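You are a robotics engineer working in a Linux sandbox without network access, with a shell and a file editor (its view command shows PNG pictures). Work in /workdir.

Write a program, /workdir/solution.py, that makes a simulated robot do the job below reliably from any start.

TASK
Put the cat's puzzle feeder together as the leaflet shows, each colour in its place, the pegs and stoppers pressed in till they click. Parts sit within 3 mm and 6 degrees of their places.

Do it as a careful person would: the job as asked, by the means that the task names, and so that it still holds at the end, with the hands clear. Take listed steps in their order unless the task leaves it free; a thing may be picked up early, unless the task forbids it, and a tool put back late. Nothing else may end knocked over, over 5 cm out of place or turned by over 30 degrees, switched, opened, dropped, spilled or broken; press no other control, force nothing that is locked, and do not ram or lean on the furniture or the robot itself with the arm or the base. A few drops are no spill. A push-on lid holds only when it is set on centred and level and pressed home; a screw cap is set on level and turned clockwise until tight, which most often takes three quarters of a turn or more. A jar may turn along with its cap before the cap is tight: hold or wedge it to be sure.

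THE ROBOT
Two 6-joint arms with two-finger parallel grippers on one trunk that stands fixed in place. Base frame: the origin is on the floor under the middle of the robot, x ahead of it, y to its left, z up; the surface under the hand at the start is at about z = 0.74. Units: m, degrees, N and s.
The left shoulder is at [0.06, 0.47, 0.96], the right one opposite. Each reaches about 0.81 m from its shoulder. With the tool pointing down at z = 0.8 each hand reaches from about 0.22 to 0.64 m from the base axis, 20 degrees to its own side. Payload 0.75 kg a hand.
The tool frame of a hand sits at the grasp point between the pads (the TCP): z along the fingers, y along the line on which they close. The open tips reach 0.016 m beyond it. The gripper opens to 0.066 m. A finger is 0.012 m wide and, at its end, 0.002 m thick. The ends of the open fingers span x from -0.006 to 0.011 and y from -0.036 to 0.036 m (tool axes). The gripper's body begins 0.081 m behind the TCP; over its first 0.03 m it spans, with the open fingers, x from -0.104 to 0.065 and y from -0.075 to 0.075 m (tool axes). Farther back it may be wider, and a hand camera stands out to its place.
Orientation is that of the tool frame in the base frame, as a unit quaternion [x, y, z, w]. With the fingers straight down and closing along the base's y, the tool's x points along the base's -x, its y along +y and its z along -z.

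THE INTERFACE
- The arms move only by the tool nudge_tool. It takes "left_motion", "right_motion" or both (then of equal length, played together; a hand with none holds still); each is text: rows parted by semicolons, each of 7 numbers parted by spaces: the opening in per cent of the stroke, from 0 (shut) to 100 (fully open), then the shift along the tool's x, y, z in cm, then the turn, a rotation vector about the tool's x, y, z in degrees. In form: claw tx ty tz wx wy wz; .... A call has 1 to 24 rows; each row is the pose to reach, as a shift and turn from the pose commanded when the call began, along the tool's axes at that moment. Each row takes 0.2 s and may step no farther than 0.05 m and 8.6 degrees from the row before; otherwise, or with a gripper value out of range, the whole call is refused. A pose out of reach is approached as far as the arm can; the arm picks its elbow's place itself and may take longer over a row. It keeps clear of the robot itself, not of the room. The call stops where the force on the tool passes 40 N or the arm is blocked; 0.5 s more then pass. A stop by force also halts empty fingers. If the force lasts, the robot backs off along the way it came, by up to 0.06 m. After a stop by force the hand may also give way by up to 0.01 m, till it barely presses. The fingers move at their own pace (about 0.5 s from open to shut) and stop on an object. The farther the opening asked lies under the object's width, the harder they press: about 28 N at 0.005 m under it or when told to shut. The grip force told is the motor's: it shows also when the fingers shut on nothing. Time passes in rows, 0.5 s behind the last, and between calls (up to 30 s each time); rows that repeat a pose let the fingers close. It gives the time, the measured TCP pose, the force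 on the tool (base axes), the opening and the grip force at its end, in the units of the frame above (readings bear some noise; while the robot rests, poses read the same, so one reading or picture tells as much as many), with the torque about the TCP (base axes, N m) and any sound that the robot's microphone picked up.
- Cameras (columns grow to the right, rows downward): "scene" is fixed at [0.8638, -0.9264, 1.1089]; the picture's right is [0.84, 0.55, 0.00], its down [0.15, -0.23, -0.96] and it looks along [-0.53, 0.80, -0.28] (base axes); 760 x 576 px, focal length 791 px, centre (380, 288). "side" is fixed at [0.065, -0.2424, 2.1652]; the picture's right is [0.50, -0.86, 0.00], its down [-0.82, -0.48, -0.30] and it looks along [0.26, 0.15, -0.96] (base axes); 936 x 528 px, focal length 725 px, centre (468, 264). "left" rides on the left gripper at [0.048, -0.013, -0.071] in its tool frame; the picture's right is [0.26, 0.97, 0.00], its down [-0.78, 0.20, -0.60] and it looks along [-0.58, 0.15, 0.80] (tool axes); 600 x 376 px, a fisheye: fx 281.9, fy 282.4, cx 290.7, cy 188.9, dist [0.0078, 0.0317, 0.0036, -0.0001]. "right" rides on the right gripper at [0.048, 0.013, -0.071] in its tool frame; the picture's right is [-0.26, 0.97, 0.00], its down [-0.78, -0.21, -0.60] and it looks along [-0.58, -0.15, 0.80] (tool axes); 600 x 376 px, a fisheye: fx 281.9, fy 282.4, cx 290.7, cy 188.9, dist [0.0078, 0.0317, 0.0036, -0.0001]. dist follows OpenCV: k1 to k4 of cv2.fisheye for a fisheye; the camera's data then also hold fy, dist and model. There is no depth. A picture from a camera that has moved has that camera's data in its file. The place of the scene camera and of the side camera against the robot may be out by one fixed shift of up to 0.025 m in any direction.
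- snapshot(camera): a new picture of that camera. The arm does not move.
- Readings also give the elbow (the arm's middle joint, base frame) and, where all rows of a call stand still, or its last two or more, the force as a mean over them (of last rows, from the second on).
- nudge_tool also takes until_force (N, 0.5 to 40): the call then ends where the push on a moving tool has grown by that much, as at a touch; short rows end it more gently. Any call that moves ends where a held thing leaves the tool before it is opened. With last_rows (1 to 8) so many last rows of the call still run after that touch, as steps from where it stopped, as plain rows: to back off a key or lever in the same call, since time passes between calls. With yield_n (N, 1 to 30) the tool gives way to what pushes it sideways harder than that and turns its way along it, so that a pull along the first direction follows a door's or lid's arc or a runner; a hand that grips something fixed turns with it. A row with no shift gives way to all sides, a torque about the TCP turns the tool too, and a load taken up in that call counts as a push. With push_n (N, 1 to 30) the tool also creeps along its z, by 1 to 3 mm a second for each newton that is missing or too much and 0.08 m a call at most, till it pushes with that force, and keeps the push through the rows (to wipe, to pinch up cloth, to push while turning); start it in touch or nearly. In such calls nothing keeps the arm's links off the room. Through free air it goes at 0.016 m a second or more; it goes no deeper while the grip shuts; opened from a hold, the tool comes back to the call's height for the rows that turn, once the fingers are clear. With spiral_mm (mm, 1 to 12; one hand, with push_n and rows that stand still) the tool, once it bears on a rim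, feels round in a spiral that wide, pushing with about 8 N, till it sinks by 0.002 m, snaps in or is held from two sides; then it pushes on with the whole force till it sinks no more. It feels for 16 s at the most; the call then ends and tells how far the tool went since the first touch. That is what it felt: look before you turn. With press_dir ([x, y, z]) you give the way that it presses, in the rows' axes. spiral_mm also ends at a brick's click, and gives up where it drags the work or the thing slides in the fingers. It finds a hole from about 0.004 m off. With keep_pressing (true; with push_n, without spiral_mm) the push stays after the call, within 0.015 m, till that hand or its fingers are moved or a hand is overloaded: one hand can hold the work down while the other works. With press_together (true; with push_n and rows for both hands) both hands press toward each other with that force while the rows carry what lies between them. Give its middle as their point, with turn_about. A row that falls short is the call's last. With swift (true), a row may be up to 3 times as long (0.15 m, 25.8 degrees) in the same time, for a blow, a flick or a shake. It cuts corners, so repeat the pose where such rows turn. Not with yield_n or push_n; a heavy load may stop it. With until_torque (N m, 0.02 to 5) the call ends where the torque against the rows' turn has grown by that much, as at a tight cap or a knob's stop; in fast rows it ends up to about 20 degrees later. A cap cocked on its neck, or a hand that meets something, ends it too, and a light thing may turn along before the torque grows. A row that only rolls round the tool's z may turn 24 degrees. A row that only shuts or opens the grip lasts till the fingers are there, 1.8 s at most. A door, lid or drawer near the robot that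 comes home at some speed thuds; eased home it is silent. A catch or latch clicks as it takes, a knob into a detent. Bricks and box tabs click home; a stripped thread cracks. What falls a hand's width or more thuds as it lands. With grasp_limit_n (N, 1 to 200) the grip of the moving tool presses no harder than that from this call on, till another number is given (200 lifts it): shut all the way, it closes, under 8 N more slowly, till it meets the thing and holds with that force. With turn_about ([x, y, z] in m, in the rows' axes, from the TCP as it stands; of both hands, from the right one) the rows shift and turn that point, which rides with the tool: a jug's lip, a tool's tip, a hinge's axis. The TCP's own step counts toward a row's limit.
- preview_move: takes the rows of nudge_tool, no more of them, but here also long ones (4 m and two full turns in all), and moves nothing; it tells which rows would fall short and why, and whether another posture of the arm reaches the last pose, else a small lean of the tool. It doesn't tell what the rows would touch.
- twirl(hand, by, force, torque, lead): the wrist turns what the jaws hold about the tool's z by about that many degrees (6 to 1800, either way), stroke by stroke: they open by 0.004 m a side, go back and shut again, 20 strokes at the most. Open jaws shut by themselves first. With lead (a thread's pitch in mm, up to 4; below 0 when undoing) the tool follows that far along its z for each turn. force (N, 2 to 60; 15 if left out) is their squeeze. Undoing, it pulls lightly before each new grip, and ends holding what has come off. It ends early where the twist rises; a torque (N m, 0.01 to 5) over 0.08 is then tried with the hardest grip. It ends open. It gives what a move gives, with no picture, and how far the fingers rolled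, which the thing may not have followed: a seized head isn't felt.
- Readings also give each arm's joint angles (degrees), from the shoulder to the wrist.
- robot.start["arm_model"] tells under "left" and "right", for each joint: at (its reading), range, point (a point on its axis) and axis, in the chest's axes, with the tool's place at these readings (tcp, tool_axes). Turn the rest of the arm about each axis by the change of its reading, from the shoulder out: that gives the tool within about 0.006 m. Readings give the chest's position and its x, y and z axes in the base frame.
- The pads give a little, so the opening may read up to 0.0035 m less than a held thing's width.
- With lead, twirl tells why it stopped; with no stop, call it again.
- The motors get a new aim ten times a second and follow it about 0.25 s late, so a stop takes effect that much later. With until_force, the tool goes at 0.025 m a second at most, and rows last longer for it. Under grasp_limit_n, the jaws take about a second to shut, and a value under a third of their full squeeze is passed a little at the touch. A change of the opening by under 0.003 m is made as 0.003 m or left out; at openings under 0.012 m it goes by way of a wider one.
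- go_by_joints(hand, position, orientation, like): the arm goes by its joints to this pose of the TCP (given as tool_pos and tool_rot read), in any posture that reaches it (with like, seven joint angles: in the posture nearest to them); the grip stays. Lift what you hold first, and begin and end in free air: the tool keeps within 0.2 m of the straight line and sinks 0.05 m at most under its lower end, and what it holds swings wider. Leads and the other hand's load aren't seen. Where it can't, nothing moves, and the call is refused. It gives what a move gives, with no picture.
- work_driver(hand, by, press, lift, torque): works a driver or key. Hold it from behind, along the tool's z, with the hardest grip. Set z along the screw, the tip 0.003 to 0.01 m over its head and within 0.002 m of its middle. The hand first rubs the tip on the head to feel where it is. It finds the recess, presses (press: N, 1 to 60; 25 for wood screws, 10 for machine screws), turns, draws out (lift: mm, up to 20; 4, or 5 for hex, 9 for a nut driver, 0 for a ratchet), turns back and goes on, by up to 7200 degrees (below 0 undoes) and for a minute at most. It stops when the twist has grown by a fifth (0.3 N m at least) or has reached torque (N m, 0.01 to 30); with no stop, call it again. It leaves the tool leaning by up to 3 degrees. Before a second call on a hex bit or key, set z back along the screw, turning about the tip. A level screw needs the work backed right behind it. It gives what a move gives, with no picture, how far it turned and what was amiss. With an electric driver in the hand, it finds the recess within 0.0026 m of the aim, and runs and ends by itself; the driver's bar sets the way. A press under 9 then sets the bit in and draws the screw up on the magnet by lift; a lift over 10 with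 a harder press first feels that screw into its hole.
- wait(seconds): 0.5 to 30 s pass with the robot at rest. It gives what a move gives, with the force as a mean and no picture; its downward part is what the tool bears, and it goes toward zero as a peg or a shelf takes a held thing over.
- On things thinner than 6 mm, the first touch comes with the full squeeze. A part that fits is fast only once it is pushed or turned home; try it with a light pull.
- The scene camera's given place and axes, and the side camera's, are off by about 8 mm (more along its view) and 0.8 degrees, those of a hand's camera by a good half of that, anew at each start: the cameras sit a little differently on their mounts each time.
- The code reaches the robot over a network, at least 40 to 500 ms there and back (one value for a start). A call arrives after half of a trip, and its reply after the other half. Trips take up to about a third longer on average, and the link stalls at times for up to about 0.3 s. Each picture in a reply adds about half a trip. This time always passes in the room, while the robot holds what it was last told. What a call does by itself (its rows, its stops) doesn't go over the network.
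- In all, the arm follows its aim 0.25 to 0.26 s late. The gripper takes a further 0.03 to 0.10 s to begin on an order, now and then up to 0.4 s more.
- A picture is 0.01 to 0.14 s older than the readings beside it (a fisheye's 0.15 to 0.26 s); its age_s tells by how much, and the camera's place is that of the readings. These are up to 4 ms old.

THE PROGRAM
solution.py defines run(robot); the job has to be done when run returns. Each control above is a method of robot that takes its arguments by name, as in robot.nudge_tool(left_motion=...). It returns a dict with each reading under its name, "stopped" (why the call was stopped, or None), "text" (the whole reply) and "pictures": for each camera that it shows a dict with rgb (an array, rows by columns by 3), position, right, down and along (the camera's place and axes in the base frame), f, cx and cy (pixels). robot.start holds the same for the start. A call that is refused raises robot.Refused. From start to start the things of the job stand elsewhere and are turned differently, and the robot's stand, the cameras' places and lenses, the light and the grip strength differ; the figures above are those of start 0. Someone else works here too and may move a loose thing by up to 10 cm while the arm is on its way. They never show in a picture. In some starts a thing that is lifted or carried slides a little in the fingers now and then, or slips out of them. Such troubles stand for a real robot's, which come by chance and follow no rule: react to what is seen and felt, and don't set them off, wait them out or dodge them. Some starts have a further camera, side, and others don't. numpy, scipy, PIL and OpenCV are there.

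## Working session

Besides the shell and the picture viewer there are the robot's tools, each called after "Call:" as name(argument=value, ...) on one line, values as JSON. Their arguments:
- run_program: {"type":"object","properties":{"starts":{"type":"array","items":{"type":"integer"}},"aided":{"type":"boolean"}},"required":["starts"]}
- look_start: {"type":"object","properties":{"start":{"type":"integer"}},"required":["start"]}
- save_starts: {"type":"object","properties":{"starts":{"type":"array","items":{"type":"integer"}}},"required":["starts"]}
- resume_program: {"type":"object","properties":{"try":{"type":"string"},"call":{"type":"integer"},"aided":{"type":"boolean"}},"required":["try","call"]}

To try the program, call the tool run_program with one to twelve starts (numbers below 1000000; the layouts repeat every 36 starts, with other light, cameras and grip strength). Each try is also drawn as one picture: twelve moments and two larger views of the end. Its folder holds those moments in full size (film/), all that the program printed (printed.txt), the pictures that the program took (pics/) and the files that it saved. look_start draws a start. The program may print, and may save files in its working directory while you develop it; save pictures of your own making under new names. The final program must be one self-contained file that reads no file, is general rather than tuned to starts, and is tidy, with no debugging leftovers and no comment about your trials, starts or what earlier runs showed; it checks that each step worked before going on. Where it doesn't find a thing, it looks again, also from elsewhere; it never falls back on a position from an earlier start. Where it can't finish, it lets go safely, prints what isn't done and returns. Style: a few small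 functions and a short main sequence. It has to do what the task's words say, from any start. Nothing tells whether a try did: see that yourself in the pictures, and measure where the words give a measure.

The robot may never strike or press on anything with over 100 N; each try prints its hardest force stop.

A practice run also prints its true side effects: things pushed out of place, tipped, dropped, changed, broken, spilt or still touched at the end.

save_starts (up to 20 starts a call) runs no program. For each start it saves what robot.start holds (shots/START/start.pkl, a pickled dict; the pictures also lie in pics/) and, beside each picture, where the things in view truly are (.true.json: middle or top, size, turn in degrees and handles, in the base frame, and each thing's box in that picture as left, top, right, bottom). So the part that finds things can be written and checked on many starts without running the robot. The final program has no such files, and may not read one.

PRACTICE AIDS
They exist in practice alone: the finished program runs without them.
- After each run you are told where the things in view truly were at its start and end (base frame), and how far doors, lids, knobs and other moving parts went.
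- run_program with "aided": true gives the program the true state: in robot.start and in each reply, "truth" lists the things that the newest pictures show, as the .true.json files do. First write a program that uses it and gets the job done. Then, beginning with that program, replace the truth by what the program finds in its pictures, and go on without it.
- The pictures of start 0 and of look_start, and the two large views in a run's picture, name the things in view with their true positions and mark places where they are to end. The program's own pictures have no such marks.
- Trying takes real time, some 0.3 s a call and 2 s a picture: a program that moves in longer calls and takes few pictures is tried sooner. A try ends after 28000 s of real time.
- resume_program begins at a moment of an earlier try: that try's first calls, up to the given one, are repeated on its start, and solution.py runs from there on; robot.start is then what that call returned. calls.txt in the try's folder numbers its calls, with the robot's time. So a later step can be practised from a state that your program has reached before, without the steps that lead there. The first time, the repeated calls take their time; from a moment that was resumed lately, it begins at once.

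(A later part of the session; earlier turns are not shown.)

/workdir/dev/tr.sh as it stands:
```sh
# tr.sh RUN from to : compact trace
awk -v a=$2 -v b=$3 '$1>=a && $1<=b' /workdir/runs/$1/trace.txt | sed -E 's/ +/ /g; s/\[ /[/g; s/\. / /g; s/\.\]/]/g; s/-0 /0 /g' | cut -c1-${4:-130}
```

Call:
run_program(starts=[483,496,505,470,472,475,479,487,490,503])

```text
start 483: the program ran to its end; ended at 1749 s after 1096 calls; force stops 0; side effects: none; picture: runs/025_start483/film.png
truly, at the start (base frame, m): puzzle feeder base middle [0.507, -0.034, 0.763], turned 73.0 degrees; wavy fence middle [0.42, -0.254, 0.771], turned -90.0 degrees; wavy fence middle [0.42, -0.3, 0.771], turned -90.0 degrees; wavy fence middle [0.42, -0.346, 0.771], turned -90.0 degrees; treat well middle [0.375, 0.365, 0.767], turned -90.0 degrees; treat well middle [0.357, 0.297, 0.767], turned -52.0 degrees; treat well middle [0.355, 0.202, 0.767], turned -141.0 degrees; knob cover middle [0.439, 0.274, 0.766], turned -72.0 degrees; knob cover middle [0.45, 0.205, 0.766], turned -90.0 degrees; knob cover middle [0.464, 0.428, 0.76], turned -126.0 degrees; forked post middle [0.53, 0.355, 0.794], turned -90.0 degrees; forked post middle [0.53, 0.295, 0.794], turned -90.0 degrees; treat drum middle [0.594, 0.391, 0.771], turned -85.0 degrees; tall peg middle [0.348, -0.271, 0.761], turned -63.0 degrees; short peg middle [0.433, -0.444, 0.749], turned -94.0 degrees; tall peg middle [0.631, -0.342, 0.761], turned 160.0 degrees
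truly, at the end (base frame, m): puzzle feeder base middle [0.507, -0.034, 0.763], turned 73.0 degrees; wavy fence middle [0.573, 0.004, 0.779], turned 73.0 degrees; wavy fence middle [0.595, 0.077, 0.779], turned 74.0 degrees; wavy fence middle [0.584, 0.041, 0.779], turned 74.0 degrees; treat well middle [0.54, -0.111, 0.775], turned 178.0 degrees; treat well middle [0.523, -0.169, 0.775], turned 136.0 degrees; treat well middle [0.557, -0.052, 0.775], turned -148.0 degrees; knob cover middle [0.523, -0.168, 0.797], turned 104.0 degrees; knob cover middle [0.54, -0.111, 0.797], turned -126.0 degrees; knob cover middle [0.558, -0.052, 0.797], turned 144.0 degrees; forked post middle [0.445, -0.031, 0.802], turned -107.0 degrees; forked post middle [0.41, -0.146, 0.802], turned -106.0 degrees; treat drum middle [0.427, -0.089, 0.824], turned -107.0 degrees; tall peg middle [0.51, 0.058, 0.793], turned 77.0 degrees; short peg middle [0.466, 0.072, 0.783], turned -8.0 degrees; tall peg middle [0.453, 0.03, 0.794], turned 168.0 degrees
po po ok dr ok st st ta ta ta sh sh sh fe fe fe ok we we we ok re ye bl ok ok | calls 1096 troubles 5 real 3256 cpu 184 MB 276

start 496: the program ran to its end; ended at 1749 s after 923 calls; force stops 0; side effects: none; picture: runs/025_start496/film.png
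truly, at the start (base frame, m): puzzle feeder base middle [0.44, -0.109, 0.763], turned 175.0 degrees; wavy fence middle [0.363, -0.313, 0.771], turned -91.0 degrees; wavy fence middle [0.362, -0.359, 0.771], turned -91.0 degrees; wavy fence middle [0.362, -0.405, 0.771], turned -91.0 degrees; treat well middle [0.385, 0.315, 0.767], turned 22.0 degrees; treat well middle [0.477, 0.363, 0.762], turned 31.0 degrees; treat well middle [0.582, 0.122, 0.767], turned 16.0 degrees; knob cover middle [0.401, 0.226, 0.766], turned -91.0 degrees; knob cover middle [0.323, 0.229, 0.766], turned -124.0 degrees; knob cover middle [0.499, 0.075, 0.766], turned -28.0 degrees; forked post middle [0.482, 0.295, 0.794], turned -91.0 degrees; forked post middle [0.481, 0.235, 0.794], turned -91.0 degrees; treat drum middle [0.344, 0.127, 0.771], turned 177.0 degrees; tall peg middle [0.361, -0.257, 0.761], turned 0.0 degrees; short peg middle [0.487, -0.268, 0.761], turned 62.0 degrees; tall peg middle [0.306, -0.338, 0.761], turned 17.0 degrees
truly, at the end (base frame, m): puzzle feeder base middle [0.44, -0.109, 0.763], turned 175.0 degrees; wavy fence middle [0.389, -0.052, 0.779], turned -6.0 degrees; wavy fence middle [0.314, -0.044, 0.779], turned -5.0 degrees; wavy fence middle [0.352, -0.048, 0.779], turned -5.0 degrees; treat well middle [0.508, -0.061, 0.775], turned 82.0 degrees; treat well middle [0.569, -0.066, 0.775], turned 108.0 degrees; treat well middle [0.448, -0.056, 0.775], turned -8.0 degrees; knob cover middle [0.569, -0.066, 0.797], turned 161.0 degrees; knob cover middle [0.508, -0.06, 0.797], turned -73.0 degrees; knob cover middle [0.447, -0.055, 0.797], turned -109.0 degrees; forked post middle [0.449, -0.17, 0.802], turned -6.0 degrees; forked post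 middle [0.569, -0.181, 0.802], turned -5.0 degrees; treat drum middle [0.508, -0.175, 0.824], turned 174.0 degrees; tall peg middle [0.349, -0.124, 0.793], turned -104.0 degrees; short peg middle [0.306, -0.12, 0.783], turned -63.0 degrees; tall peg middle [0.301, -0.166, 0.794], turned -30.0 degrees
po po ok dr ok st st ta ta ta sh sh sh fe fe fe ok we we we ok re ye bl ok ok | calls 923 troubles 0 real 3283 cpu 143 MB 274

start 505: the program ran to its end; ended at 1461 s after 1010 calls; force stops 0; side effects: none; picture: runs/025_start505/film.png
truly, at the start (base frame, m): puzzle feeder base middle [0.429, -0.02, 0.763], turned 80.0 degrees; wavy fence middle [0.364, -0.257, 0.771], turned -91.0 degrees; wavy fence middle [0.364, -0.303, 0.771], turned -91.0 degrees; wavy fence middle [0.363, -0.349, 0.771], turned -91.0 degrees; treat well middle [0.393, 0.385, 0.767], turned 74.0 degrees; treat well middle [0.315, 0.28, 0.767], turned 135.0 degrees; treat well middle [0.491, 0.242, 0.767], turned -162.0 degrees; knob cover middle [0.425, 0.315, 0.766], turned -158.0 degrees; knob cover middle [0.361, 0.209, 0.766], turned 1.0 degrees; knob cover middle [0.536, 0.358, 0.766], turned 169.0 degrees; forked post middle [0.484, 0.35, 0.794], turned -91.0 degrees; forked post middle [0.483, 0.29, 0.794], turned -91.0 degrees; treat drum middle [0.657, 0.319, 0.759], turned 86.0 degrees; tall peg middle [0.353, -0.22, 0.761], turned 99.0 degrees; short peg middle [0.43, -0.222, 0.761], turned 60.0 degrees; tall peg middle [0.6, -0.232, 0.757], turned -30.0 degrees
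truly, at the end (base frame, m): puzzle feeder base middle [0.429, -0.021, 0.763], turned 80.0 degrees; wavy fence middle [0.49, 0.025, 0.779], turned -100.0 degrees; wavy fence middle [0.503, 0.1, 0.779], turned -100.0 degrees; wavy fence middle [0.497, 0.062, 0.779], turned -100.0 degrees; treat well middle [0.471, -0.093, 0.775], turned 152.0 degrees; treat well middle [0.46, -0.153, 0.775], turned -103.0 degrees; treat well middle [0.482, -0.033, 0.775], turned -144.0 degrees; knob cover middle [0.46, -0.154, 0.797], turned -5.0 degrees; knob cover middle [0.471, -0.092, 0.797], turned 95.0 degrees; knob cover middle [0.482, -0.033, 0.797], turned 172.0 degrees; forked post middle [0.347, -0.143, 0.802], turned -100.0 degrees; forked post middle [0.368, -0.025, 0.802], turned 80.0 degrees; treat drum middle [0.358, -0.085, 0.824], turned 80.0 degrees; tall peg middle [0.384, 0.123, 0.794], turned -169.0 degrees; short peg middle [0.376, 0.079, 0.783], turned -75.0 degrees; tall peg middle [0.421, 0.071, 0.794], turned -165.0 degrees
po po ok dr ok st st ta ta ta sh sh sh fe fe fe ok we we we ok re ye bl ok ok | calls 1009 troubles 1 real 2943 cpu 141 MB 274

start 470: the program ran to its end; ended at 1683 s after 976 calls; force stops 0; side effects: none; picture: runs/025_start470/film.png
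truly, at the start (base frame, m): puzzle feeder base middle [0.417, -0.108, 0.763], turned -90.0 degrees; wavy fence middle [0.33, -0.351, 0.771], turned -90.0 degrees; wavy fence middle [0.33, -0.397, 0.771], turned -90.0 degrees; wavy fence middle [0.329, -0.443, 0.771], turned -90.0 degrees; treat well middle [0.275, 0.286, 0.767], turned -167.0 degrees; treat well middle [0.269, 0.11, 0.767], turned -16.0 degrees; treat well middle [0.265, -0.082, 0.767], turned 77.0 degrees; knob cover middle [0.394, 0.182, 0.766], turned 83.0 degrees; knob cover middle [0.375, 0.095, 0.766], turned 72.0 degrees; knob cover middle [0.445, 0.327, 0.76], turned 46.0 degrees; forked post middle [0.445, 0.257, 0.794], turned -90.0 degrees; forked post middle [0.445, 0.197, 0.794], turned -90.0 degrees; treat drum middle [0.52, 0.201, 0.777], turned -90.0 degrees; tall peg middle [0.5, -0.539, 0.757], turned -118.0 degrees; short peg middle [0.41, -0.436, 0.761], turned -17.0 degrees; tall peg middle [0.268, -0.453, 0.761], turned -12.0 degrees
truly, at the end (base frame, m): puzzle feeder base middle [0.417, -0.108, 0.763], turned -90.0 degrees; wavy fence middle [0.365, -0.201, 0.779], turned -91.0 degrees; wavy fence middle [0.364, -0.239, 0.779], turned -90.0 degrees; wavy fence middle [0.365, -0.163, 0.779], turned -90.0 degrees; treat well middle [0.363, -0.105, 0.775], turned -73.0 degrees; treat well middle [0.364, -0.043, 0.775], turned 67.0 degrees; treat well middle [0.365, 0.017, 0.775], turned 0.0 degrees; knob cover middle [0.365, 0.017, 0.797], turned 146.0 degrees; knob cover middle [0.363, -0.043, 0.797], turned 119.0 degrees; knob cover middle [0.364, -0.106, 0.797], turned -133.0 degrees; forked post middle [0.478, -0.093, 0.802], turned -90.0 degrees; forked post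 middle [0.478, 0.027, 0.802], turned 90.0 degrees; treat drum middle [0.478, -0.034, 0.824], turned -90.0 degrees; tall peg middle [0.487, -0.153, 0.793], turned -48.0 degrees; short peg middle [0.441, -0.153, 0.783], turned 167.0 degrees; tall peg middle [0.441, -0.197, 0.794], turned 160.0 degrees
po po ok dr ok st st ta ta ta sh sh sh fe fe fe ok we we we ok re ye bl ok ok | calls 975 troubles 9 real 3325 cpu 222 MB 377

start 472: the program ran to its end; ended at 2024 s after 1303 calls; force stops 0; side effects: none; picture: runs/025_start472/film.png
truly, at the start (base frame, m): puzzle feeder base middle [0.463, -0.021, 0.763], turned -88.0 degrees; wavy fence middle [0.385, -0.268, 0.771], turned -88.0 degrees; wavy fence middle [0.386, -0.314, 0.771], turned -88.0 degrees; wavy fence middle [0.387, -0.36, 0.771], turned -88.0 degrees; treat well middle [0.386, 0.355, 0.767], turned 73.0 degrees; treat well middle [0.489, 0.242, 0.767], turned -178.0 degrees; treat well middle [0.327, 0.19, 0.767], turned -88.0 degrees; knob cover middle [0.308, 0.311, 0.766], turned -170.0 degrees; knob cover middle [0.402, 0.192, 0.766], turned -88.0 degrees; knob cover middle [0.522, 0.416, 0.76], turned -82.0 degrees; forked post middle [0.478, 0.344, 0.794], turned -88.0 degrees; forked post middle [0.479, 0.284, 0.794], turned -88.0 degrees; treat drum middle [0.554, 0.291, 0.777], turned -88.0 degrees; tall peg middle [0.509, -0.211, 0.761], turned 91.0 degrees; short peg middle [0.366, -0.391, 0.761], turned 113.0 degrees; tall peg middle [0.305, -0.366, 0.761], turned -1.0 degrees
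truly, at the end (base frame, m): puzzle feeder base middle [0.463, -0.022, 0.763], turned -88.0 degrees; wavy fence middle [0.412, -0.079, 0.779], turned 92.0 degrees; wavy fence middle [0.415, -0.155, 0.779], turned -88.0 degrees; wavy fence middle [0.414, -0.117, 0.779], turned -89.0 degrees; treat well middle [0.405, 0.102, 0.775], turned -172.0 degrees; treat well middle [0.408, -0.02, 0.775], turned 179.0 degrees; treat well middle [0.406, 0.041, 0.775], turned 22.0 degrees; knob cover middle [0.405, 0.101, 0.797], turned -68.0 degrees; knob cover middle [0.406, 0.041, 0.797], turned 77.0 degrees; knob cover middle [0.409, -0.02, 0.797], turned 99.0 degrees; forked post middle [0.523, -0.005, 0.802], turned -88.0 degrees; forked post middle [0.519, 0.115, 0.802], turned -89.0 degrees; treat drum middle [0.521, 0.056, 0.824], turned -88.0 degrees; tall peg middle [0.489, -0.11, 0.794], turned 88.0 degrees; short peg middle [0.491, -0.154, 0.783], turned -62.0 degrees; tall peg middle [0.534, -0.065, 0.793], turned -76.0 degrees
po po ok dr ok st st ta ta ta sh sh sh fe fe fe ok we we we ok re ye bl ok ok | calls 1303 troubles 8 real 3865 cpu 258 MB 356

start 475: the program ran to its end; ended at 1908 s after 1188 calls; force stops 0; side effects: none; picture: runs/025_start475/film.png
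truly, at the start (base frame, m): puzzle feeder base middle [0.463, -0.037, 0.763], turned -91.0 degrees; wavy fence middle [0.374, -0.28, 0.771], turned -91.0 degrees; wavy fence middle [0.373, -0.326, 0.771], turned -91.0 degrees; wavy fence middle [0.372, -0.372, 0.771], turned -91.0 degrees; treat well middle [0.341, 0.34, 0.767], turned -91.0 degrees; treat well middle [0.339, 0.26, 0.767], turned -91.0 degrees; treat well middle [0.316, 0.169, 0.767], turned -77.0 degrees; knob cover middle [0.414, 0.259, 0.766], turned -91.0 degrees; knob cover middle [0.385, 0.191, 0.766], turned 100.0 degrees; knob cover middle [0.622, 0.246, 0.761], turned -81.0 degrees; forked post middle [0.495, 0.327, 0.794], turned -91.0 degrees; forked post middle [0.494, 0.267, 0.794], turned -91.0 degrees; treat drum middle [0.576, 0.366, 0.771], turned -50.0 degrees; tall peg middle [0.423, -0.437, 0.761], turned -3.0 degrees; short peg middle [0.594, -0.157, 0.761], turned 55.0 degrees; tall peg middle [0.401, -0.537, 0.749], turned 127.0 degrees
truly, at the end (base frame, m): puzzle feeder base middle [0.463, -0.038, 0.763], turned -91.0 degrees; wavy fence middle [0.407, -0.168, 0.779], turned -91.0 degrees; wavy fence middle [0.409, -0.13, 0.779], turned -91.0 degrees; wavy fence middle [0.409, -0.092, 0.779], turned 89.0 degrees; treat well middle [0.412, 0.089, 0.775], turned 30.0 degrees; treat well middle [0.409, -0.033, 0.775], turned 28.0 degrees; treat well middle [0.41, 0.028, 0.775], turned 15.0 degrees; knob cover middle [0.412, 0.089, 0.797], turned -2.0 degrees; knob cover middle [0.411, 0.029, 0.797], turned -77.0 degrees; knob cover middle [0.409, -0.032, 0.797], turned -94.0 degrees; forked post middle [0.523, -0.024, 0.802], turned -91.0 degrees; forked post middle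 [0.526, 0.096, 0.802], turned -91.0 degrees; treat drum middle [0.525, 0.035, 0.824], turned -91.0 degrees; tall peg middle [0.485, -0.127, 0.794], turned 151.0 degrees; short peg middle [0.531, -0.128, 0.783], turned -139.0 degrees; tall peg middle [0.532, -0.084, 0.794], turned 11.0 degrees
po po ok dr ok st st ta ta ta sh sh sh fe fe fe ok we we we ok re ye bl ok ok | calls 1188 troubles 6 real 3647 cpu 225 MB 387

start 479: the program ran to its end; ended at 1473 s after 868 calls; force stops 0; side effects: none; picture: runs/025_start479/film.png
truly, at the start (base frame, m): puzzle feeder base middle [0.405, -0.11, 0.763], turned -90.0 degrees; wavy fence middle [0.32, -0.354, 0.771], turned -90.0 degrees; wavy fence middle [0.32, -0.4, 0.771], turned -90.0 degrees; wavy fence middle [0.32, -0.446, 0.771], turned -90.0 degrees; treat well middle [0.34, 0.27, 0.767], turned 109.0 degrees; treat well middle [0.267, 0.16, 0.767], turned 139.0 degrees; treat well middle [0.261, -0.069, 0.767], turned 23.0 degrees; knob cover middle [0.38, 0.115, 0.766], turned 49.0 degrees; knob cover middle [0.493, 0.194, 0.767], turned -92.0 degrees; knob cover middle [0.541, 0.132, 0.766], turned -179.0 degrees; forked post middle [0.43, 0.255, 0.794], turned -90.0 degrees; forked post middle [0.43, 0.195, 0.794], turned -90.0 degrees; treat drum middle [0.471, 0.306, 0.771], turned -166.0 degrees; tall peg middle [0.576, -0.128, 0.749], turned 177.0 degrees; short peg middle [0.543, -0.071, 0.761], turned -102.0 degrees; tall peg middle [0.527, -0.323, 0.761], turned -152.0 degrees
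truly, at the end (base frame, m): puzzle feeder base middle [0.405, -0.11, 0.763], turned -90.0 degrees; wavy fence middle [0.353, -0.204, 0.779], turned -90.0 degrees; wavy fence middle [0.353, -0.243, 0.779], turned -90.0 degrees; wavy fence middle [0.353, -0.166, 0.779], turned -90.0 degrees; treat well middle [0.351, 0.014, 0.775], turned -143.0 degrees; treat well middle [0.351, -0.107, 0.775], turned -134.0 degrees; treat well middle [0.351, -0.047, 0.775], turned -37.0 degrees; knob cover middle [0.352, 0.015, 0.797], turned 108.0 degrees; knob cover middle [0.351, -0.047, 0.797], turned -106.0 degrees; knob cover middle [0.351, -0.106, 0.797], turned 74.0 degrees; forked post middle [0.465, -0.095, 0.802], turned -90.0 degrees; forked post middle [0.465, 0.024, 0.802], turned 90.0 degrees; treat drum middle [0.465, -0.036, 0.824], turned -90.0 degrees; tall peg middle [0.429, -0.199, 0.794], turned -11.0 degrees; short peg middle [0.475, -0.199, 0.782], turned 93.0 degrees; tall peg middle [0.475, -0.243, 0.793], turned -66.0 degrees
po po ok dr ok st st ta ta ta sh sh sh fe fe fe ok we we we ok re ye bl ok ok | calls 868 troubles 2 real 3042 cpu 180 MB 295

start 487: the program ran to its end; ended at 1266 s after 778 calls; force stops 0; side effects: none; picture: runs/025_start487/film.png
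truly, at the start (base frame, m): puzzle feeder base middle [0.456, -0.058, 0.763], turned -90.0 degrees; wavy fence middle [0.369, -0.301, 0.771], turned -90.0 degrees; wavy fence middle [0.369, -0.347, 0.771], turned -90.0 degrees; wavy fence middle [0.368, -0.393, 0.771], turned -90.0 degrees; treat well middle [0.33, 0.318, 0.767], turned -90.0 degrees; treat well middle [0.329, 0.238, 0.767], turned -90.0 degrees; treat well middle [0.328, 0.158, 0.767], turned -90.0 degrees; knob cover middle [0.613, 0.209, 0.761], turned 142.0 degrees; knob cover middle [0.398, 0.216, 0.766], turned -118.0 degrees; knob cover middle [0.462, 0.36, 0.766], turned 146.0 degrees; forked post middle [0.484, 0.307, 0.794], turned -90.0 degrees; forked post middle [0.484, 0.247, 0.794], turned -90.0 degrees; treat drum middle [0.574, 0.344, 0.771], turned -145.0 degrees; tall peg middle [0.307, -0.05, 0.761], turned 152.0 degrees; short peg middle [0.291, -0.383, 0.761], turned 166.0 degrees; tall peg middle [0.514, -0.462, 0.761], turned 76.0 degrees
truly, at the end (base frame, m): puzzle feeder base middle [0.456, -0.058, 0.763], turned -90.0 degrees; wavy fence middle [0.404, -0.113, 0.779], turned 90.0 degrees; wavy fence middle [0.403, -0.189, 0.779], turned -90.0 degrees; wavy fence middle [0.404, -0.152, 0.779], turned -90.0 degrees; treat well middle [0.402, -0.055, 0.775], turned 15.0 degrees; treat well middle [0.403, 0.067, 0.775], turned 24.0 degrees; treat well middle [0.402, 0.006, 0.775], turned 45.0 degrees; knob cover middle [0.403, 0.067, 0.797], turned 41.0 degrees; knob cover middle [0.402, 0.006, 0.797], turned 58.0 degrees; knob cover middle [0.401, -0.054, 0.797], turned -34.0 degrees; forked post middle [0.516, 0.077, 0.802], turned -90.0 degrees; forked post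 middle [0.516, -0.043, 0.802], turned -90.0 degrees; treat drum middle [0.516, 0.016, 0.824], turned 90.0 degrees; tall peg middle [0.525, -0.103, 0.794], turned -53.0 degrees; short peg middle [0.525, -0.147, 0.782], turned -111.0 degrees; tall peg middle [0.525, -0.191, 0.794], turned -117.0 degrees
po po ok dr ok st st ta ta ta sh sh sh fe fe fe ok we we we ok re ye bl ok ok | calls 778 troubles 0 real 2581 cpu 96 MB 301

start 490: the program ran to its end; ended at 1507 s after 876 calls; force stops 0; side effects: none; picture: runs/025_start490/film.png
truly, at the start (base frame, m): puzzle feeder base middle [0.462, -0.099, 0.763], turned 80.0 degrees; wavy fence middle [0.37, -0.304, 0.771], turned -90.0 degrees; wavy fence middle [0.37, -0.35, 0.771], turned -90.0 degrees; wavy fence middle [0.37, -0.396, 0.771], turned -90.0 degrees; treat well middle [0.325, 0.315, 0.767], turned -90.0 degrees; treat well middle [0.325, 0.235, 0.767], turned -90.0 degrees; treat well middle [0.325, 0.155, 0.767], turned -90.0 degrees; knob cover middle [0.4, 0.235, 0.766], turned -90.0 degrees; knob cover middle [0.388, 0.172, 0.766], turned -179.0 degrees; knob cover middle [0.434, 0.352, 0.766], turned -8.0 degrees; forked post middle [0.48, 0.305, 0.794], turned -90.0 degrees; forked post middle [0.48, 0.245, 0.794], turned -90.0 degrees; treat drum middle [0.601, 0.332, 0.77], turned 11.0 degrees; tall peg middle [0.288, -0.044, 0.761], turned -49.0 degrees; short peg middle [0.591, -0.417, 0.761], turned -123.0 degrees; tall peg middle [0.451, -0.317, 0.761], turned -1.0 degrees
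truly, at the end (base frame, m): puzzle feeder base middle [0.462, -0.099, 0.763], turned 80.0 degrees; wavy fence middle [0.523, -0.053, 0.779], turned 80.0 degrees; wavy fence middle [0.536, 0.022, 0.779], turned -100.0 degrees; wavy fence middle [0.529, -0.016, 0.779], turned 80.0 degrees; treat well middle [0.493, -0.232, 0.775], turned -103.0 degrees; treat well middle [0.504, -0.171, 0.775], turned -94.0 degrees; treat well middle [0.514, -0.111, 0.775], turned -82.0 degrees; knob cover middle [0.493, -0.232, 0.797], turned -119.0 degrees; knob cover middle [0.503, -0.171, 0.797], turned -124.0 degrees; knob cover middle [0.513, -0.112, 0.797], turned 73.0 degrees; forked post middle [0.401, -0.103, 0.802], turned -100.0 degrees; forked post middle [0.38, -0.221, 0.802], turned 80.0 degrees; treat drum middle [0.39, -0.163, 0.824], turned -100.0 degrees; tall peg middle [0.416, 0.044, 0.794], turned -170.0 degrees; short peg middle [0.461, 0.036, 0.783], turned -20.0 degrees; tall peg middle [0.401, -0.043, 0.794], turned 177.0 degrees
po po ok dr ok st st ta ta ta sh sh sh fe fe fe ok we we we ok re ye bl ok ok | calls 876 troubles 1 real 3027 cpu 149 MB 271

start 503: the program ran to its end; ended at 1011 s after 748 calls; force stops 0; side effects: none; picture: runs/025_start503/film.png
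truly, at the start (base frame, m): puzzle feeder base middle [0.49, 0.099, 0.763], turned 179.0 degrees; wavy fence middle [0.404, -0.221, 0.771], turned -90.0 degrees; wavy fence middle [0.404, -0.267, 0.771], turned -90.0 degrees; wavy fence middle [0.403, -0.313, 0.771], turned -90.0 degrees; treat well middle [0.363, 0.421, 0.767], turned -60.0 degrees; treat well middle [0.552, 0.452, 0.763], turned -129.0 degrees; treat well middle [0.361, 0.238, 0.767], turned -90.0 degrees; knob cover middle [0.436, 0.317, 0.766], turned -90.0 degrees; knob cover middle [0.436, 0.237, 0.766], turned -90.0 degrees; knob cover middle [0.471, 0.458, 0.76], turned 170.0 degrees; forked post middle [0.517, 0.387, 0.794], turned -90.0 degrees; forked post middle [0.516, 0.327, 0.794], turned -90.0 degrees; treat drum middle [0.627, 0.289, 0.771], turned 95.0 degrees; tall peg middle [0.479, -0.065, 0.761], turned 104.0 degrees; short peg middle [0.609, -0.299, 0.761], turned -165.0 degrees; tall peg middle [0.35, -0.382, 0.761], turned 26.0 degrees
truly, at the end (base frame, m): puzzle feeder base middle [0.49, 0.099, 0.763], turned 179.0 degrees; wavy fence middle [0.436, 0.152, 0.779], turned -1.0 degrees; wavy fence middle [0.36, 0.153, 0.779], turned 179.0 degrees; wavy fence middle [0.398, 0.152, 0.779], turned -1.0 degrees; treat well middle [0.494, 0.153, 0.775], turned 161.0 degrees; treat well middle [0.616, 0.151, 0.775], turned 144.0 degrees; treat well middle [0.555, 0.152, 0.775], turned 179.0 degrees; knob cover middle [0.615, 0.151, 0.797], turned -26.0 degrees; knob cover middle [0.556, 0.152, 0.797], turned -165.0 degrees; knob cover middle [0.494, 0.153, 0.797], turned 107.0 degrees; forked post middle [0.624, 0.037, 0.802], turned -1.0 degrees; forked post middle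 [0.505, 0.039, 0.802], turned -1.0 degrees; treat drum middle [0.565, 0.038, 0.824], turned 179.0 degrees; tall peg middle [0.356, 0.031, 0.793], turned -73.0 degrees; short peg middle [0.357, 0.077, 0.783], turned -168.0 degrees; tall peg middle [0.444, 0.03, 0.794], turned -103.0 degrees
po po ok dr ok st st ta ta ta sh sh sh fe fe fe REDO fe ok we we we ok re ye bl ok ok | calls 748 troubles 0 real 2238 cpu 87 MB 276
```

```bash
cd /workdir; cd dev; for s in 483 496 505 470 472 475 479 487 490 503; do echo "== $s snaps $(grep -c 'snap' ../runs/025_start$s/calls.txt) / trace snaps $(grep -c -i 'snap' ../runs/025_start$s/trace.txt) pops $(grep -c -w 'pop' ../runs/025_start$s/trace.txt) thud $(grep -c -i 'thud' ../runs/025_start$s/trace.txt)"; grep -i "trouble" ../runs/025_start$s/trace.txt | cut -c1-150; done; cat sumr.sh; ls ../runs/025_start483 | head -20
```

```text
== 483 snaps 211 / trace snaps 8 pops 0 thud 0
 113 TROUBLE the post is the other way round
 115 TROUBLE the post is the other way round
 424 TROUBLE something is in the fingers' way
 434 TROUBLE something is in the fingers' way
 826 TROUBLE the fingers missed the well
1096 END po po ok dr ok st st ta ta ta sh sh sh fe fe fe ok we we we ok re ye bl ok ok | calls 1096 troubles 5 real 3256 cpu 184 MB 276
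== 496 snaps 173 / trace snaps 8 pops 0 thud 0
 923 END po po ok dr ok st st ta ta ta sh sh sh fe fe fe ok we we we ok re ye bl ok ok | calls 923 troubles 0 real 3283 cpu 143 MB 274
== 505 snaps 186 / trace snaps 8 pops 0 thud 0
 659 TROUBLE the fence won't go in
1009 END po po ok dr ok st st ta ta ta sh sh sh fe fe fe ok we we we ok re ye bl ok ok | calls 1009 troubles 1 real 2943 cpu 141 MB 274
== 470 snaps 220 / trace snaps 8 pops 0 thud 0
 248 TROUBLE the stopper isn't where it was
 270 TROUBLE something is in the fingers' way
 286 TROUBLE something is in the fingers' way
 294 TROUBLE the stopper lies otherwise
 300 TROUBLE the stopper lies otherwise
 315 TROUBLE the fingers missed the stopper
 323 TROUBLE the stopper isn't where it was
 340 TROUBLE the fingers missed the stopper
 348 TROUBLE the stopper isn't where it was
 975 END po po ok dr ok st st ta ta ta sh sh sh fe fe fe ok we we we ok re ye bl ok ok | calls 975 troubles 9 real 3325 cpu 222 MB 377
== 472 snaps 276 / trace snaps 8 pops 0 thud 0
  65 TROUBLE the well isn't where it was
  79 TROUBLE the stopper isn't where it was
 295 TROUBLE the fingers missed the stopper
 303 TROUBLE the stopper isn't where it was
 376 TROUBLE the stopper is the other way round
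 697 TROUBLE the stopper is the other way round
 700 TROUBLE the stopper is the other way round
1182 TROUBLE the well isn't where it was
1303 END po po ok dr ok st st ta ta ta sh sh sh fe fe fe ok we we we ok re ye bl ok ok | calls 1303 troubles 8 real 3865 cpu 258 MB 356
== 475 snaps 317 / trace snaps 8 pops 0 thud 0
 278 TROUBLE the tall peg isn't where it was
 466 TROUBLE the short peg lies askew in the fingers
 521 TROUBLE the short peg lies askew in the fingers
 609 TROUBLE the short peg isn't where it was
 740 TROUBLE the fingers missed the short peg
 793 TROUBLE the fingers missed the short peg
1188 END po po ok dr ok st st ta ta ta sh sh sh fe fe fe ok we we we ok re ye bl ok ok | calls 1188 troubles 6 real 3647 cpu 225 MB 387
== 479 snaps 166 / trace snaps 8 pops 0 thud 0
 511 TROUBLE the fingers missed the short peg
 524 TROUBLE the fingers missed the short peg
 868 END po po ok dr ok st st ta ta ta sh sh sh fe fe fe ok we we we ok re ye bl ok ok | calls 868 troubles 2 real 3042 cpu 180 MB 295
== 487 snaps 154 / trace snaps 8 pops 0 thud 0
 778 END po po ok dr ok st st ta ta ta sh sh sh fe fe fe ok we we we ok re ye bl ok ok | calls 778 troubles 0 real 2581 cpu 96 MB 301
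== 490 snaps 175 / trace snaps 8 pops 0 thud 0
 336 TROUBLE the tall peg isn't where it was
 876 END po po ok dr ok st st ta ta ta sh sh sh fe fe fe ok we we we ok re ye bl ok ok | calls 876 troubles 1 real 3027 cpu 149 MB 271
== 503 snaps 152 / trace snaps 8 pops 0 thud 0
 748 END po po ok dr ok st st ta ta ta sh sh sh fe fe fe REDO fe ok we we we ok re ye bl ok ok | calls 748 troubles 0 real 2238 cpu 87 MB 276
# sumr.sh RUN : steps and troubles in one line each
grep "TROUBLE\|DONE\|find_base\|STRAY\|CRASH\|HOOK\|INSPECT\|TEXT" /workdir/runs/$1/trace.txt | grep -v "heard: snap" | sed -E 's/ +/ /g; s/TROUBLE/T/; s/DONE /+/; s/the //g' | cut -c1-${2:-60} | tr '\n' ';'; echo
calls.txt
film
film.png
log.pkl
pics
printed.txt
solution.py
trace.txt
v
```

View /workdir/runs/025_start472/film.png

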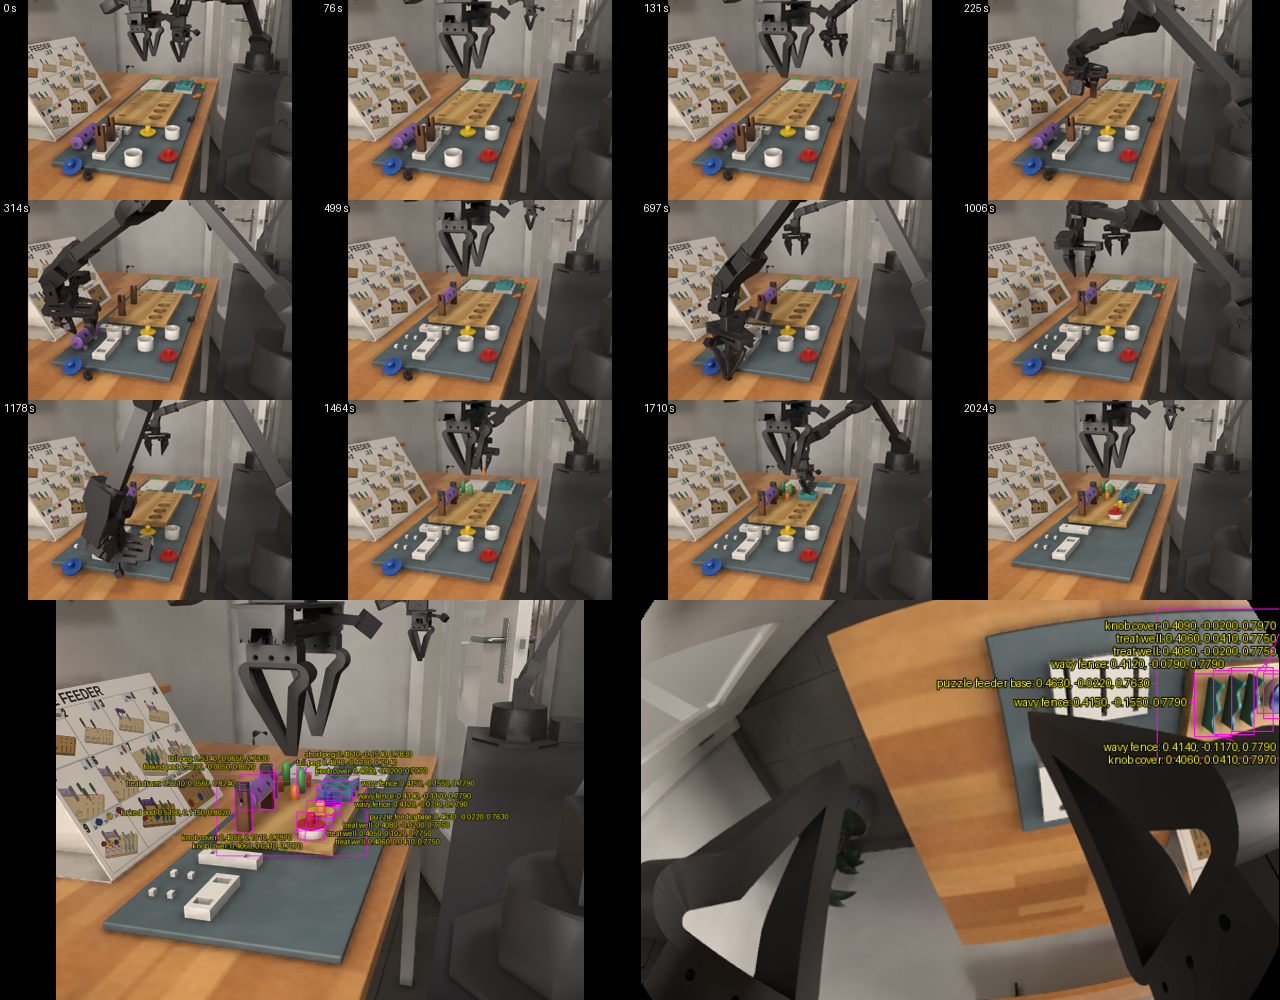

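```bash
cd /workdir/dev; sh tr.sh 025_start483 95 175 170 | head -70; echo; sh tr.sh 025_start472 360 400 170 | head -40
```

```text
 96 at [0.5 1 10.6] [0.2 -0.1 0.3] F [-4 11 7]
 98 at [1.9 1.6 9.8] [0.9 -0.4 0.1] F [-6 9 16]
 100 at [2.2 1.5 9.8] [0.9 -0.4 0.2] F [1 -2 -0]
 100 let_go w12.7
 103 recheck 0.64 [13.3 12.1]
 103 plan post [-20.1 -123.5 22.5] up [0 1 -0.2] right w14 o30 lean 47 c0.1 doubt 0.0 (False,)
 106 recheck 0.76 [0.9 2.4]
 111 closed w12.7 miss [1.6 0.1 0.9 0.1 0.2 0.1]
 113 TROUBLE the post is the other way round
 113 recover
 115 TROUBLE the post is the other way round
 115 recover
 117 grip 139/172 w12.7 [-0.1 0 -0.2 0.2 -0.2 -0.2] slid -0.01 reg 434/471
 117 place spot [467.5 -50 -1.1] cost 0.9 rest 3.9 lean 32 q [-22 37 103 35 57 -136]
 120 look [24 37] [49 86] base moved [0 0 0]
 120 grip 148/171 w12.7 [0.3 0 -0.2 0 0.1 0 ] slid 0.02 reg 61/135
 122 at [-0.1 -0.3 7.4] [-0.1 -0.2 0 ] F [-2 1 4]
 124 at [0.6 1.7 1.1] [0.4 -0.1 0.3] F [-8 3 7]
 126 at [0.8 1.7 1.3] [0.4 -0.1 0.3] F [-3 1 0]
 126 let_go w12.7
 129 recheck 0.64 [1.4 0.1]
 129 plan post [510.9 -48.8 -1.1] up [0 1 -0] right w14 o30 lean 30 c0.1 doubt 0.8 (False,)
 131 recheck 0.68 [0.4 0.1]
 136 closed w12.7 miss [0.1 -0.4 0.2 0.3 0.1 -0.2]
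 138 grip 119/166 w12.7 [-0.3 0 -1.3 0 0.5 -0.1] slid 0.11 reg 127/184
 138 place GOAL [136 -94.7 8 ] cost 1.5 rest 0.0 lean -60 q [65 40 104 -76 60 -43]
 140 grip 147/167 w12.7 [0 -0.1 -0.1 0.1 0 0.1] slid -0.01 reg 427/434
 142 at [0.1 -1 7.5] [-0.3 0.1 -0.3] F [-1 0 4]
 143 grip 151/168 w12.7 [-0.1 0 0 0 -0.1 -0.1] slid -0.00 reg 370/376
 145 at [0.5 -0.4 2.3] [-0.1 0 -0.3] F [-3 -8 4]
 147 at [-0.2 0.7 -6.1] [-0.1 0 -0.3] F [-3 -4 5]
 149 at [0 0.7 -14.5] [0.2 0.4 -0.2] F [-1 0 6]
 151 at [0.1 0.5 -14.4] [0.1 0.5 -0.3] F [-1 -1 -0]
 151 let_go w12.7
 154 recheck 0.74 [0.7 0.6]
 154 DONE post 73
 154 INSPECT post
 157 slant right 40 deg heading 161
 160 slant left 39 deg heading 5
 160 recheck 0.81 [0.1 0.5]
 160 recheck 0.77 [0.2 0.5]
 160 ===== drum [-75 60 72]
 160 plan drum [-401 87.3 20.5] up [1 0 -0] left w38 o54 lean 31 c0.0 doubt 0.0 (False,)
 162 recheck 0.85 [0.7 0.2]
 167 closed w36.3 miss [0.8 0.4 0.3 -0.1 0 0 ]
 169 grip 129/175 w36.3 [-0.2 -0.1 1 -0.3 0.1 -0.2] slid 0.05 reg 91/115
 169 place GOAL [78.7 -77.4 72 ] cost 1.4 rest 0.0 lean 33 q [50 55 52 27 48 -74]
 171 grip 120/179 w36.3 [0.2 0.1 0 0.1 0 0 ] slid 0.09 reg 168/169
 173 at [-1 -0.2 5.9] [-0.2 0.4 -0.3] F [2 -2 3]
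 174 grip 125/179 w36.3 [-0.2 0 0.1 0 0 0.1] slid 0.07 reg 183/188

 362 look [0 0] [0 0] base moved [0 0 0]
 362 survey 30 fe79 fe79 fe75 re85 ye86 bl71 ta91 ta88 ta87 sh87 sh85 sh76 we80 we80 we68 st51 missing [] hints 0
 366 recheck 0.61 [1.5 7.1]
 366 plan stopper [-448.3 20 -10.7] up [-0.1 0.1 1 ] left w21 o29 lean -8 c0.0 doubt 0.8 (False,)
 369 recheck 0.62 [0.8 2.3]
 374 closed w20.9 miss [0 1.1 0 -0.2 0 0 ]
 376 TROUBLE the stopper is the other way round
 376 recover
 378 grip 31/70 w20.9 [0.1 0 0.1 -0.1 0 0 ] slid 0.00 reg 58/65
 378 place last [-100 0.4 35.8] cost 0.3 rest 200.0 lean 15 q [49 47 70 -16 55 60]
 381 grip 33/71 w20.9 [0 0 0 -0.1 0.1 0 ] slid 0.01 reg 175/189
 383 at [-0.9 -1.1 6.5] [0 0 0.1] F [-4 4 2]
 385 at [0.3 -0.1 2 ] [0 -0.1 0.1] F [-9 9 5]
 387 at [0.4 -0.8 2.1] [-0.4 -0.2 0.2] F [-3 4 -0]
 387 let_go w20.9
 390 recheck 0.42 [8.3 25.2]
 394 recheck 0.63 [16.6 115 ]
 394 plan stopper [-100.1 14.6 28.8] up [1 0 -0] left w21 o37 lean 45 c0.0 doubt 1.2 (False,)
 396 recheck 0.35 [1.7 8.5]
 400 recheck 0.71 [1.8 2.5]
```

```bash
cd /workdir/dev; sh tr.sh 025_start472 400 760 150 | grep -v "LOOK\|VIEW\|REG" | head -150
```

```text
 400 recheck 0.71 [1.8 2.5]
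 407 closed w20.9 miss [-0.5 -1.4 -0.5 0.1 0.2 -0.5]
 409 grip 9/54 w20.9 [-1.9 0 -0.8 0 1 -0.1] slid 0.20 reg 217/257
 409 place GOAL [-134.8 59.2 93 ] cost 1.7 rest 0.0 lean -44 q [25 40 80 52 52 87]
 411 grip 24/48 w20.9 [0 0 0 0.1 0.1 0 ] slid 0.03 reg 319/319
 413 at [0.3 0.8 9.4] [0.4 -0.1 -0.2] F [1 -1 4]
 414 grip 27/49 w20.9 [0 0 0 0 0 -0.1] slid 0.03 reg 324/324
 416 at [0.1 0.5 3.2] [0.2 0 -0.1] F [2 0 4]
 418 at [-0.1 0.4 -6.3] [0.2 0 0 ] F [2 -1 3]
 420 at [-2.1 -2.1 -15.7] [-0.2 0.7 -0.2] F [-3 2 4]
 422 at [-0.9 -1.5 -15.7] [-0.1 0.3 -0.3] F [-7 3 11]
 424 at [-1.1 -1.1 -15.8] [-0.3 0 -0.1] F [-1 1 16]
 426 at [-1.5 -1 -15.9] [-0.2 0.3 -0.1] F [-5 4 20]
 428 at [-1.6 -1.1 -16 ] [-0.3 0.3 -0.2] F [-7 4 25]
 430 at [-1.8 -0.9 -10.7] [0 0.3 -0.3] F [2 -2 -5]
 432 at [-2 -0.9 -15.8] [-0.1 0.1 -0.2] F [1 -1 11]
 434 at [-2.3 -0.8 -15.8] [-0.3 0.3 -0.1] F [-3 2 14]
 436 at [-2.5 -0.7 -15.9] [-0.1 0.3 -0.2] F [-2 2 20]
 438 at [-2.6 -0.4 -16 ] [0 0.3 -0.1] F [4 0 25]
 440 at [-0.7 -0.3 -10.9] [0 0.3 -0.1] F [2 1 -6]
 442 at [-0.3 -0.5 -15.6] [-0.2 0.2 0 ] F [0 0 11]
 444 at [-0.8 -0.5 -15.8] [0 0.4 -0.1] F [-3 4 16]
 446 at [-0.6 -0.3 -15.8] [0 0.3 0 ] F [2 2 22]
 448 at [-1.4 -0.4 -15.8] [0 0.6 -0.2] F [-9 5 25]
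 450 at [-1.4 -0.4 -15.5] [0 0.5 -0.3] F [2 0 0]
 450 let_go w20.9
 453 recheck 0.50 [2.2 0.9]
 456 slant left 41 deg heading 17
 458 slant left 39 deg heading 123
 458 recheck 0.53 [1.8 0.5]
 458 push_home
 473 plan stopper [-136.7 58.6 92 ] up [0 0 1] left w21 o37 lean -10 c0.0 doubt 1.2 (False,)
 475 recheck 0.80 [1.5 3.4]
 480 closed w20.9 miss [-0.7 -0.3 -0.3 0 0 -0.1]
 482 grip 31/56 w20.9 [0.2 0 0.1 0 0.1 0 ] slid 0.02 reg 292/298
 482 place GOAL [-135 59 93] cost 0.9 rest 0.0 lean -10 q [35 47 55 7 73 126]
 484 grip 30/56 w20.9 [0.1 0 0.1 0.1 0.9 -0.1] slid 0.18 reg 309/316
 486 at [-1.4 0 7.8] [-0.1 0.1 0.1] F [-8 6 1]
 487 grip 38/56 w20.9 [0 0 0 0.1 0.1 0 ] slid -0.07 reg 315/320
 489 at [-0.1 1 3.9] [0.3 -0.1 0.2] F [1 1 4]
 491 at [0.2 -0.5 -5.9] [-0.3 0 -0.1] F [0 0 3]
 493 at [-1.4 -0.7 -14.2] [-0.2 0.5 0 ] F [6 -5 7]
 495 at [-0.2 -0.4 -14.2] [0 0 -0] F [6 -5 14]
 497 at [-0.8 -0.6 -14.3] [-0.1 0.1 0 ] F [5 -2 18]
 499 at [-1.2 -0.5 -14.5] [-0.2 0.3 -0.1] F [-7 5 20]
 501 at [-1.5 -0.3 -14.6] [-0.1 0.4 0 ] F [-11 8 23]
 503 at [0.6 0.7 -5.7] [0.2 -0.3 -0.3] F [12 -9 -2]
 505 at [-3.1 -1.1 -14.6] [-0.3 0.5 -0.2] F [3 -2 10]
 507 at [-2.2 -0.9 -14.6] [-0.2 0.1 0 ] F [4 -3 19]
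 509 at [-2.7 -0.8 -14.8] [-0.1 0.4 0 ] F [-4 4 22]
 511 at [-2.8 -0.7 -14.9] [-0.2 0.3 0.1] F [-3 1 27]
 513 at [0.1 -0.6 -10.4] [-0.6 0.1 0.1] F [-12 9 0]
 515 at [0.1 0.5 -14.5] [-0.1 0.2 0.1] F [4 -2 12]
 517 at [-0.2 0.4 -14.6] [0 0.2 0.1] F [-5 4 16]
 519 at [-0.5 0.5 -14.7] [-0.1 0.4 0 ] F [-8 7 19]
 521 at [0 0.7 -14.8] [0 0.2 0 ] F [-5 4 24]
 523 at [0.2 0.5 -14.4] [0 0.2 0 ] F [-4 1 -1]
 523 let_go w20.9
 526 recheck 0.61 [0.1 0.3]
 526 push_home
 542 plan stopper [-134.9 58.9 92 ] up [0 0 1] left w21 o37 lean -10 c0.0 doubt 1.2 (False,)
 545 recheck 0.63 [1.4 0.2]
 550 closed w20.9 miss [-1.2 0.4 0.9 -0.3 -0.2 -0.1]
 552 grip 32/56 w20.9 [-1.2 0 -0.5 0 -0.6 0 ] slid 0.15 reg 316/320
 552 place GOAL [-135 59 93] cost 1.4 rest 0.0 lean -10 q [35 47 54 7 73 126]
 554 grip 41/54 w20.9 [-0.1 0 0 0 0 0 ] slid -0.03 reg 313/319
 556 at [0.4 -0.2 9 ] [-0.1 0.1 -0.2] F [1 -1 3]
 557 grip 33/54 w20.9 [0 0 0 0 0 0] slid -0.26 reg 315/320
 559 at [0.2 0.1 5.6] [0 0 -0.1] F [0 -1 4]
 561 at [0 0.2 -6.2] [0 0 0.3] F [1 -1 4]
 563 at [-1.5 -1 -13.6] [-0.4 0.4 0 ] F [-7 3 3]
 565 at [-0.7 -0.3 -14 ] [-0.2 0.2 -0.1] F [0 0 14]
 567 at [-0.9 -0.2 -14.1] [-0.1 0.2 -0.1] F [0 1 19]
 569 at [-1.1 -0.2 -14.1] [-0.1 0.3 -0.1] F [-9 5 20]
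 571 at [-1.2 -0.3 -14.2] [-0.1 0.3 -0.1] F [-12 9 24]
 573 at [-1.4 -1.1 -9.7] [-0.3 0.1 -0.2] F [4 -4 -4]
 575 at [-2 0.1 -14 ] [-0.1 0.1 0 ] F [7 -5 13]
 577 at [-1.9 0.1 -14.1] [0 0.2 -0.1] F [5 -2 19]
 579 at [-2.4 0 -14.1] [0 0.3 0 ] F [-8 5 20]
 581 at [-2.4 0.1 -14.2] [0 0.3 0 ] F [-6 4 25]
 583 at [1.1 0.2 -7.8] [0 0.1 -0.1] F [-10 9 -1]
 585 at [-0.2 -0.3 -13.9] [-0.2 0.5 0.1] F [-7 4 8]
 587 at [0.3 0.2 -14 ] [0.1 0.1 0.1] F [5 -4 19]
 589 at [-0.1 0.2 -14.2] [0.2 0.2 0.1] F [-4 4 20]
 591 at [-0.1 0.4 -14.2] [0.2 0.3 -0.1] F [0 0 27]
 593 at [0.2 0.1 -13.8] [0.1 0.2 0 ] F [-3 1 -0]
 593 let_go w20.9
 596 recheck 0.66 [1.4 0.1]
 596 push_home
 612 plan stopper [-133.6 58.6 92 ] up [0 0 1] left w21 o37 lean 0 c0.0 doubt 1.2 (False,)
 615 recheck 0.59 [1.3 0.2]
 620 closed w20.9 miss [0.1 0.1 1.2 0.1 -0.2 0.2]
 622 grip 16/63 w20.9 [1.2 0 0.7 0 -0.8 0 ] slid 0.23 reg 286/289
 622 place GOAL [-135 59.1 93 ] cost 1.3 rest 0.0 lean -1 q [38 53 42 -1 84 131]
 624 grip 35/63 w20.9 [0.1 0 0.1 0 -0.1 0 ] slid -0.02 reg 284/287
 626 at [-0.2 -1.5 5.5] [-0.1 0 0 ] F [-11 8 0]
 627 grip 32/64 w20.9 [0 0 0 0.1 0 0 ] slid -0.08 reg 291/295
 629 at [1.3 1.4 1.1] [0.2 -0.2 0 ] F [4 -3 2]
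 631 at [0 0.2 -6.6] [0.1 -0.1 0 ] F [19 -14 -1]
 633 at [-1 -0.8 -12.5] [-0.3 0.3 0.1] F [-2 2 7]
 635 at [-0.8 -0.7 -12.6] [-0.1 0.2 0.1] F [-9 8 11]
 637 at [-1 -0.2 -12.4] [-0.2 0.2 0.1] F [-10 7 16]
 639 at [-1.2 -0.3 -12.6] [0 0.3 -0.1] F [2 0 23]
 641 at [-0.3 -0.2 -13.1] [-0.2 -0.3 0.2] F [5 -4 29]
 643 at [-0.6 0 -7.4] [-0.1 -0.1 0.1] F [12 -9 -3]
 645 at [-1.7 -0.5 -12.9] [-0.1 0.2 -0.1] F [4 -3 10]
 647 at [-1.7 -0.3 -13 ] [0 0.1 -0.1] F [-7 6 16]
 649 at [-1.6 0 -13.1] [0 0 0.1] F [1 0 21]
 651 at [-1.7 0 -13.2] [0 0 0.1] F [4 -3 28]
 653 at [0.8 -0.3 -9.1] [-0.5 0.1 0.1] F [-15 12 -0]
 655 at [1.4 0.1 -12.8] [-0.1 0.1 0 ] F [9 -7 13]
 657 at [1.4 0.2 -12.9] [-0.1 0.1 0 ] F [-8 6 16]
 659 at [1.3 0.2 -12.9] [0 0 -0] F [7 -6 22]
 661 at [1.6 0.6 -13.1] [0.1 -0.1 0 ] F [9 -7 28]
 663 at [1.6 0.2 -12.6] [0.1 -0.1 0 ] F [-2 1 -2]
 663 let_go w20.9
 666 recheck 0.52 [6.3 1.7]
 666 push_home
 682 plan stopper [-130.8 60 96.8] up [0 0 1] left w21 o37 lean 22 c0.0 doubt 1.2 (False,)
 684 recheck 0.40 [1.3 2 ]
 686 slant left 40 deg heading 4
 688 slant left 40 deg heading 123
 688 recheck 0.62 [4.8 4.6]
 695 closed w20.9 miss [0.9 -0.6 1 0.5 0 0.1]
 697 TROUBLE the stopper is the other way round
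 697 recover
 698 grip 26/73 w20.9 [-0.1 0 0 0.1 0 0 ] slid 0.02 reg 261/265
 698 place last [-100 -0.1 34.6] cost 0.6 rest 200.0 lean 15 q [49 46 71 -16 55 60]
 700 TROUBLE the stopper is the other way round
 700 recover
 702 grip 30/68 w20.9 [0 0 0.2 0 0 0 ] slid -0.03 reg 202/219
 702 place last [-100 0.1 36.5] cost 0.1 rest 200.0 lean 15 q [49 46 69 -16 57 59]
 704 grip 27/68 w20.9 [0 0 0 0 0 -0] slid 0.01 reg 189/204
 706 at [-0.6 -1.1 7.6] [-0.4 0.2 0.1] F [-2 2 3]
 708 at [-0.6 -1.4 -2.4] [-0.4 0.2 0.2] F [-4 4 3]
 710 at [-1.2 -1.3 -2.3] [-0.4 0.3 0.2] F [1 0 -1]
 710 let_go w20.9
 713 recheck 0.52 [21.2 84.9]
 713 plan stopper [-100.3 -20.1 28.8] up [1 0 0] left w21 o37 lean -15 c0.0 doubt 2.0 (False,)
 716 recheck 0.65 [0.5 0.7]
 721 closed w20.9 miss [-0.5 0.2 0.6 0 -0.1 0.2]
 723 grip 48/69 w20.9 [0.2 0 0.3 -0.1 -0.2 0.1] slid 0.08 reg 205/210
 723 place spot [-361 -60 6.8] cost 0.6 rest 5.5 lean -15 q [30 28 113 -20 49 -44]
 725 grip 46/69 w20.9 [-0.1 0 -0.1 0 0.1 0 ] slid 0.01 reg 129/133
 727 at [0.8 1 8.9] [0.4 -0.2 -0.2] F [2 -1 3]
 729 at [0.4 0 0.3] [-0.1 0 -0.1] F [-8 3 6]
 731 at [0.6 0.6 0.4] [0 -0.1 -0.1] F [-1 0 -2]
 731 let_go w20.9
 734 recheck 0.64 [0.8 0.5]
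 734 plan stopper [-359.5 -59.4 6.8] up [1 0 -0] left w21 o37 lean 50 c0.0 doubt 2.0 (False,)
```

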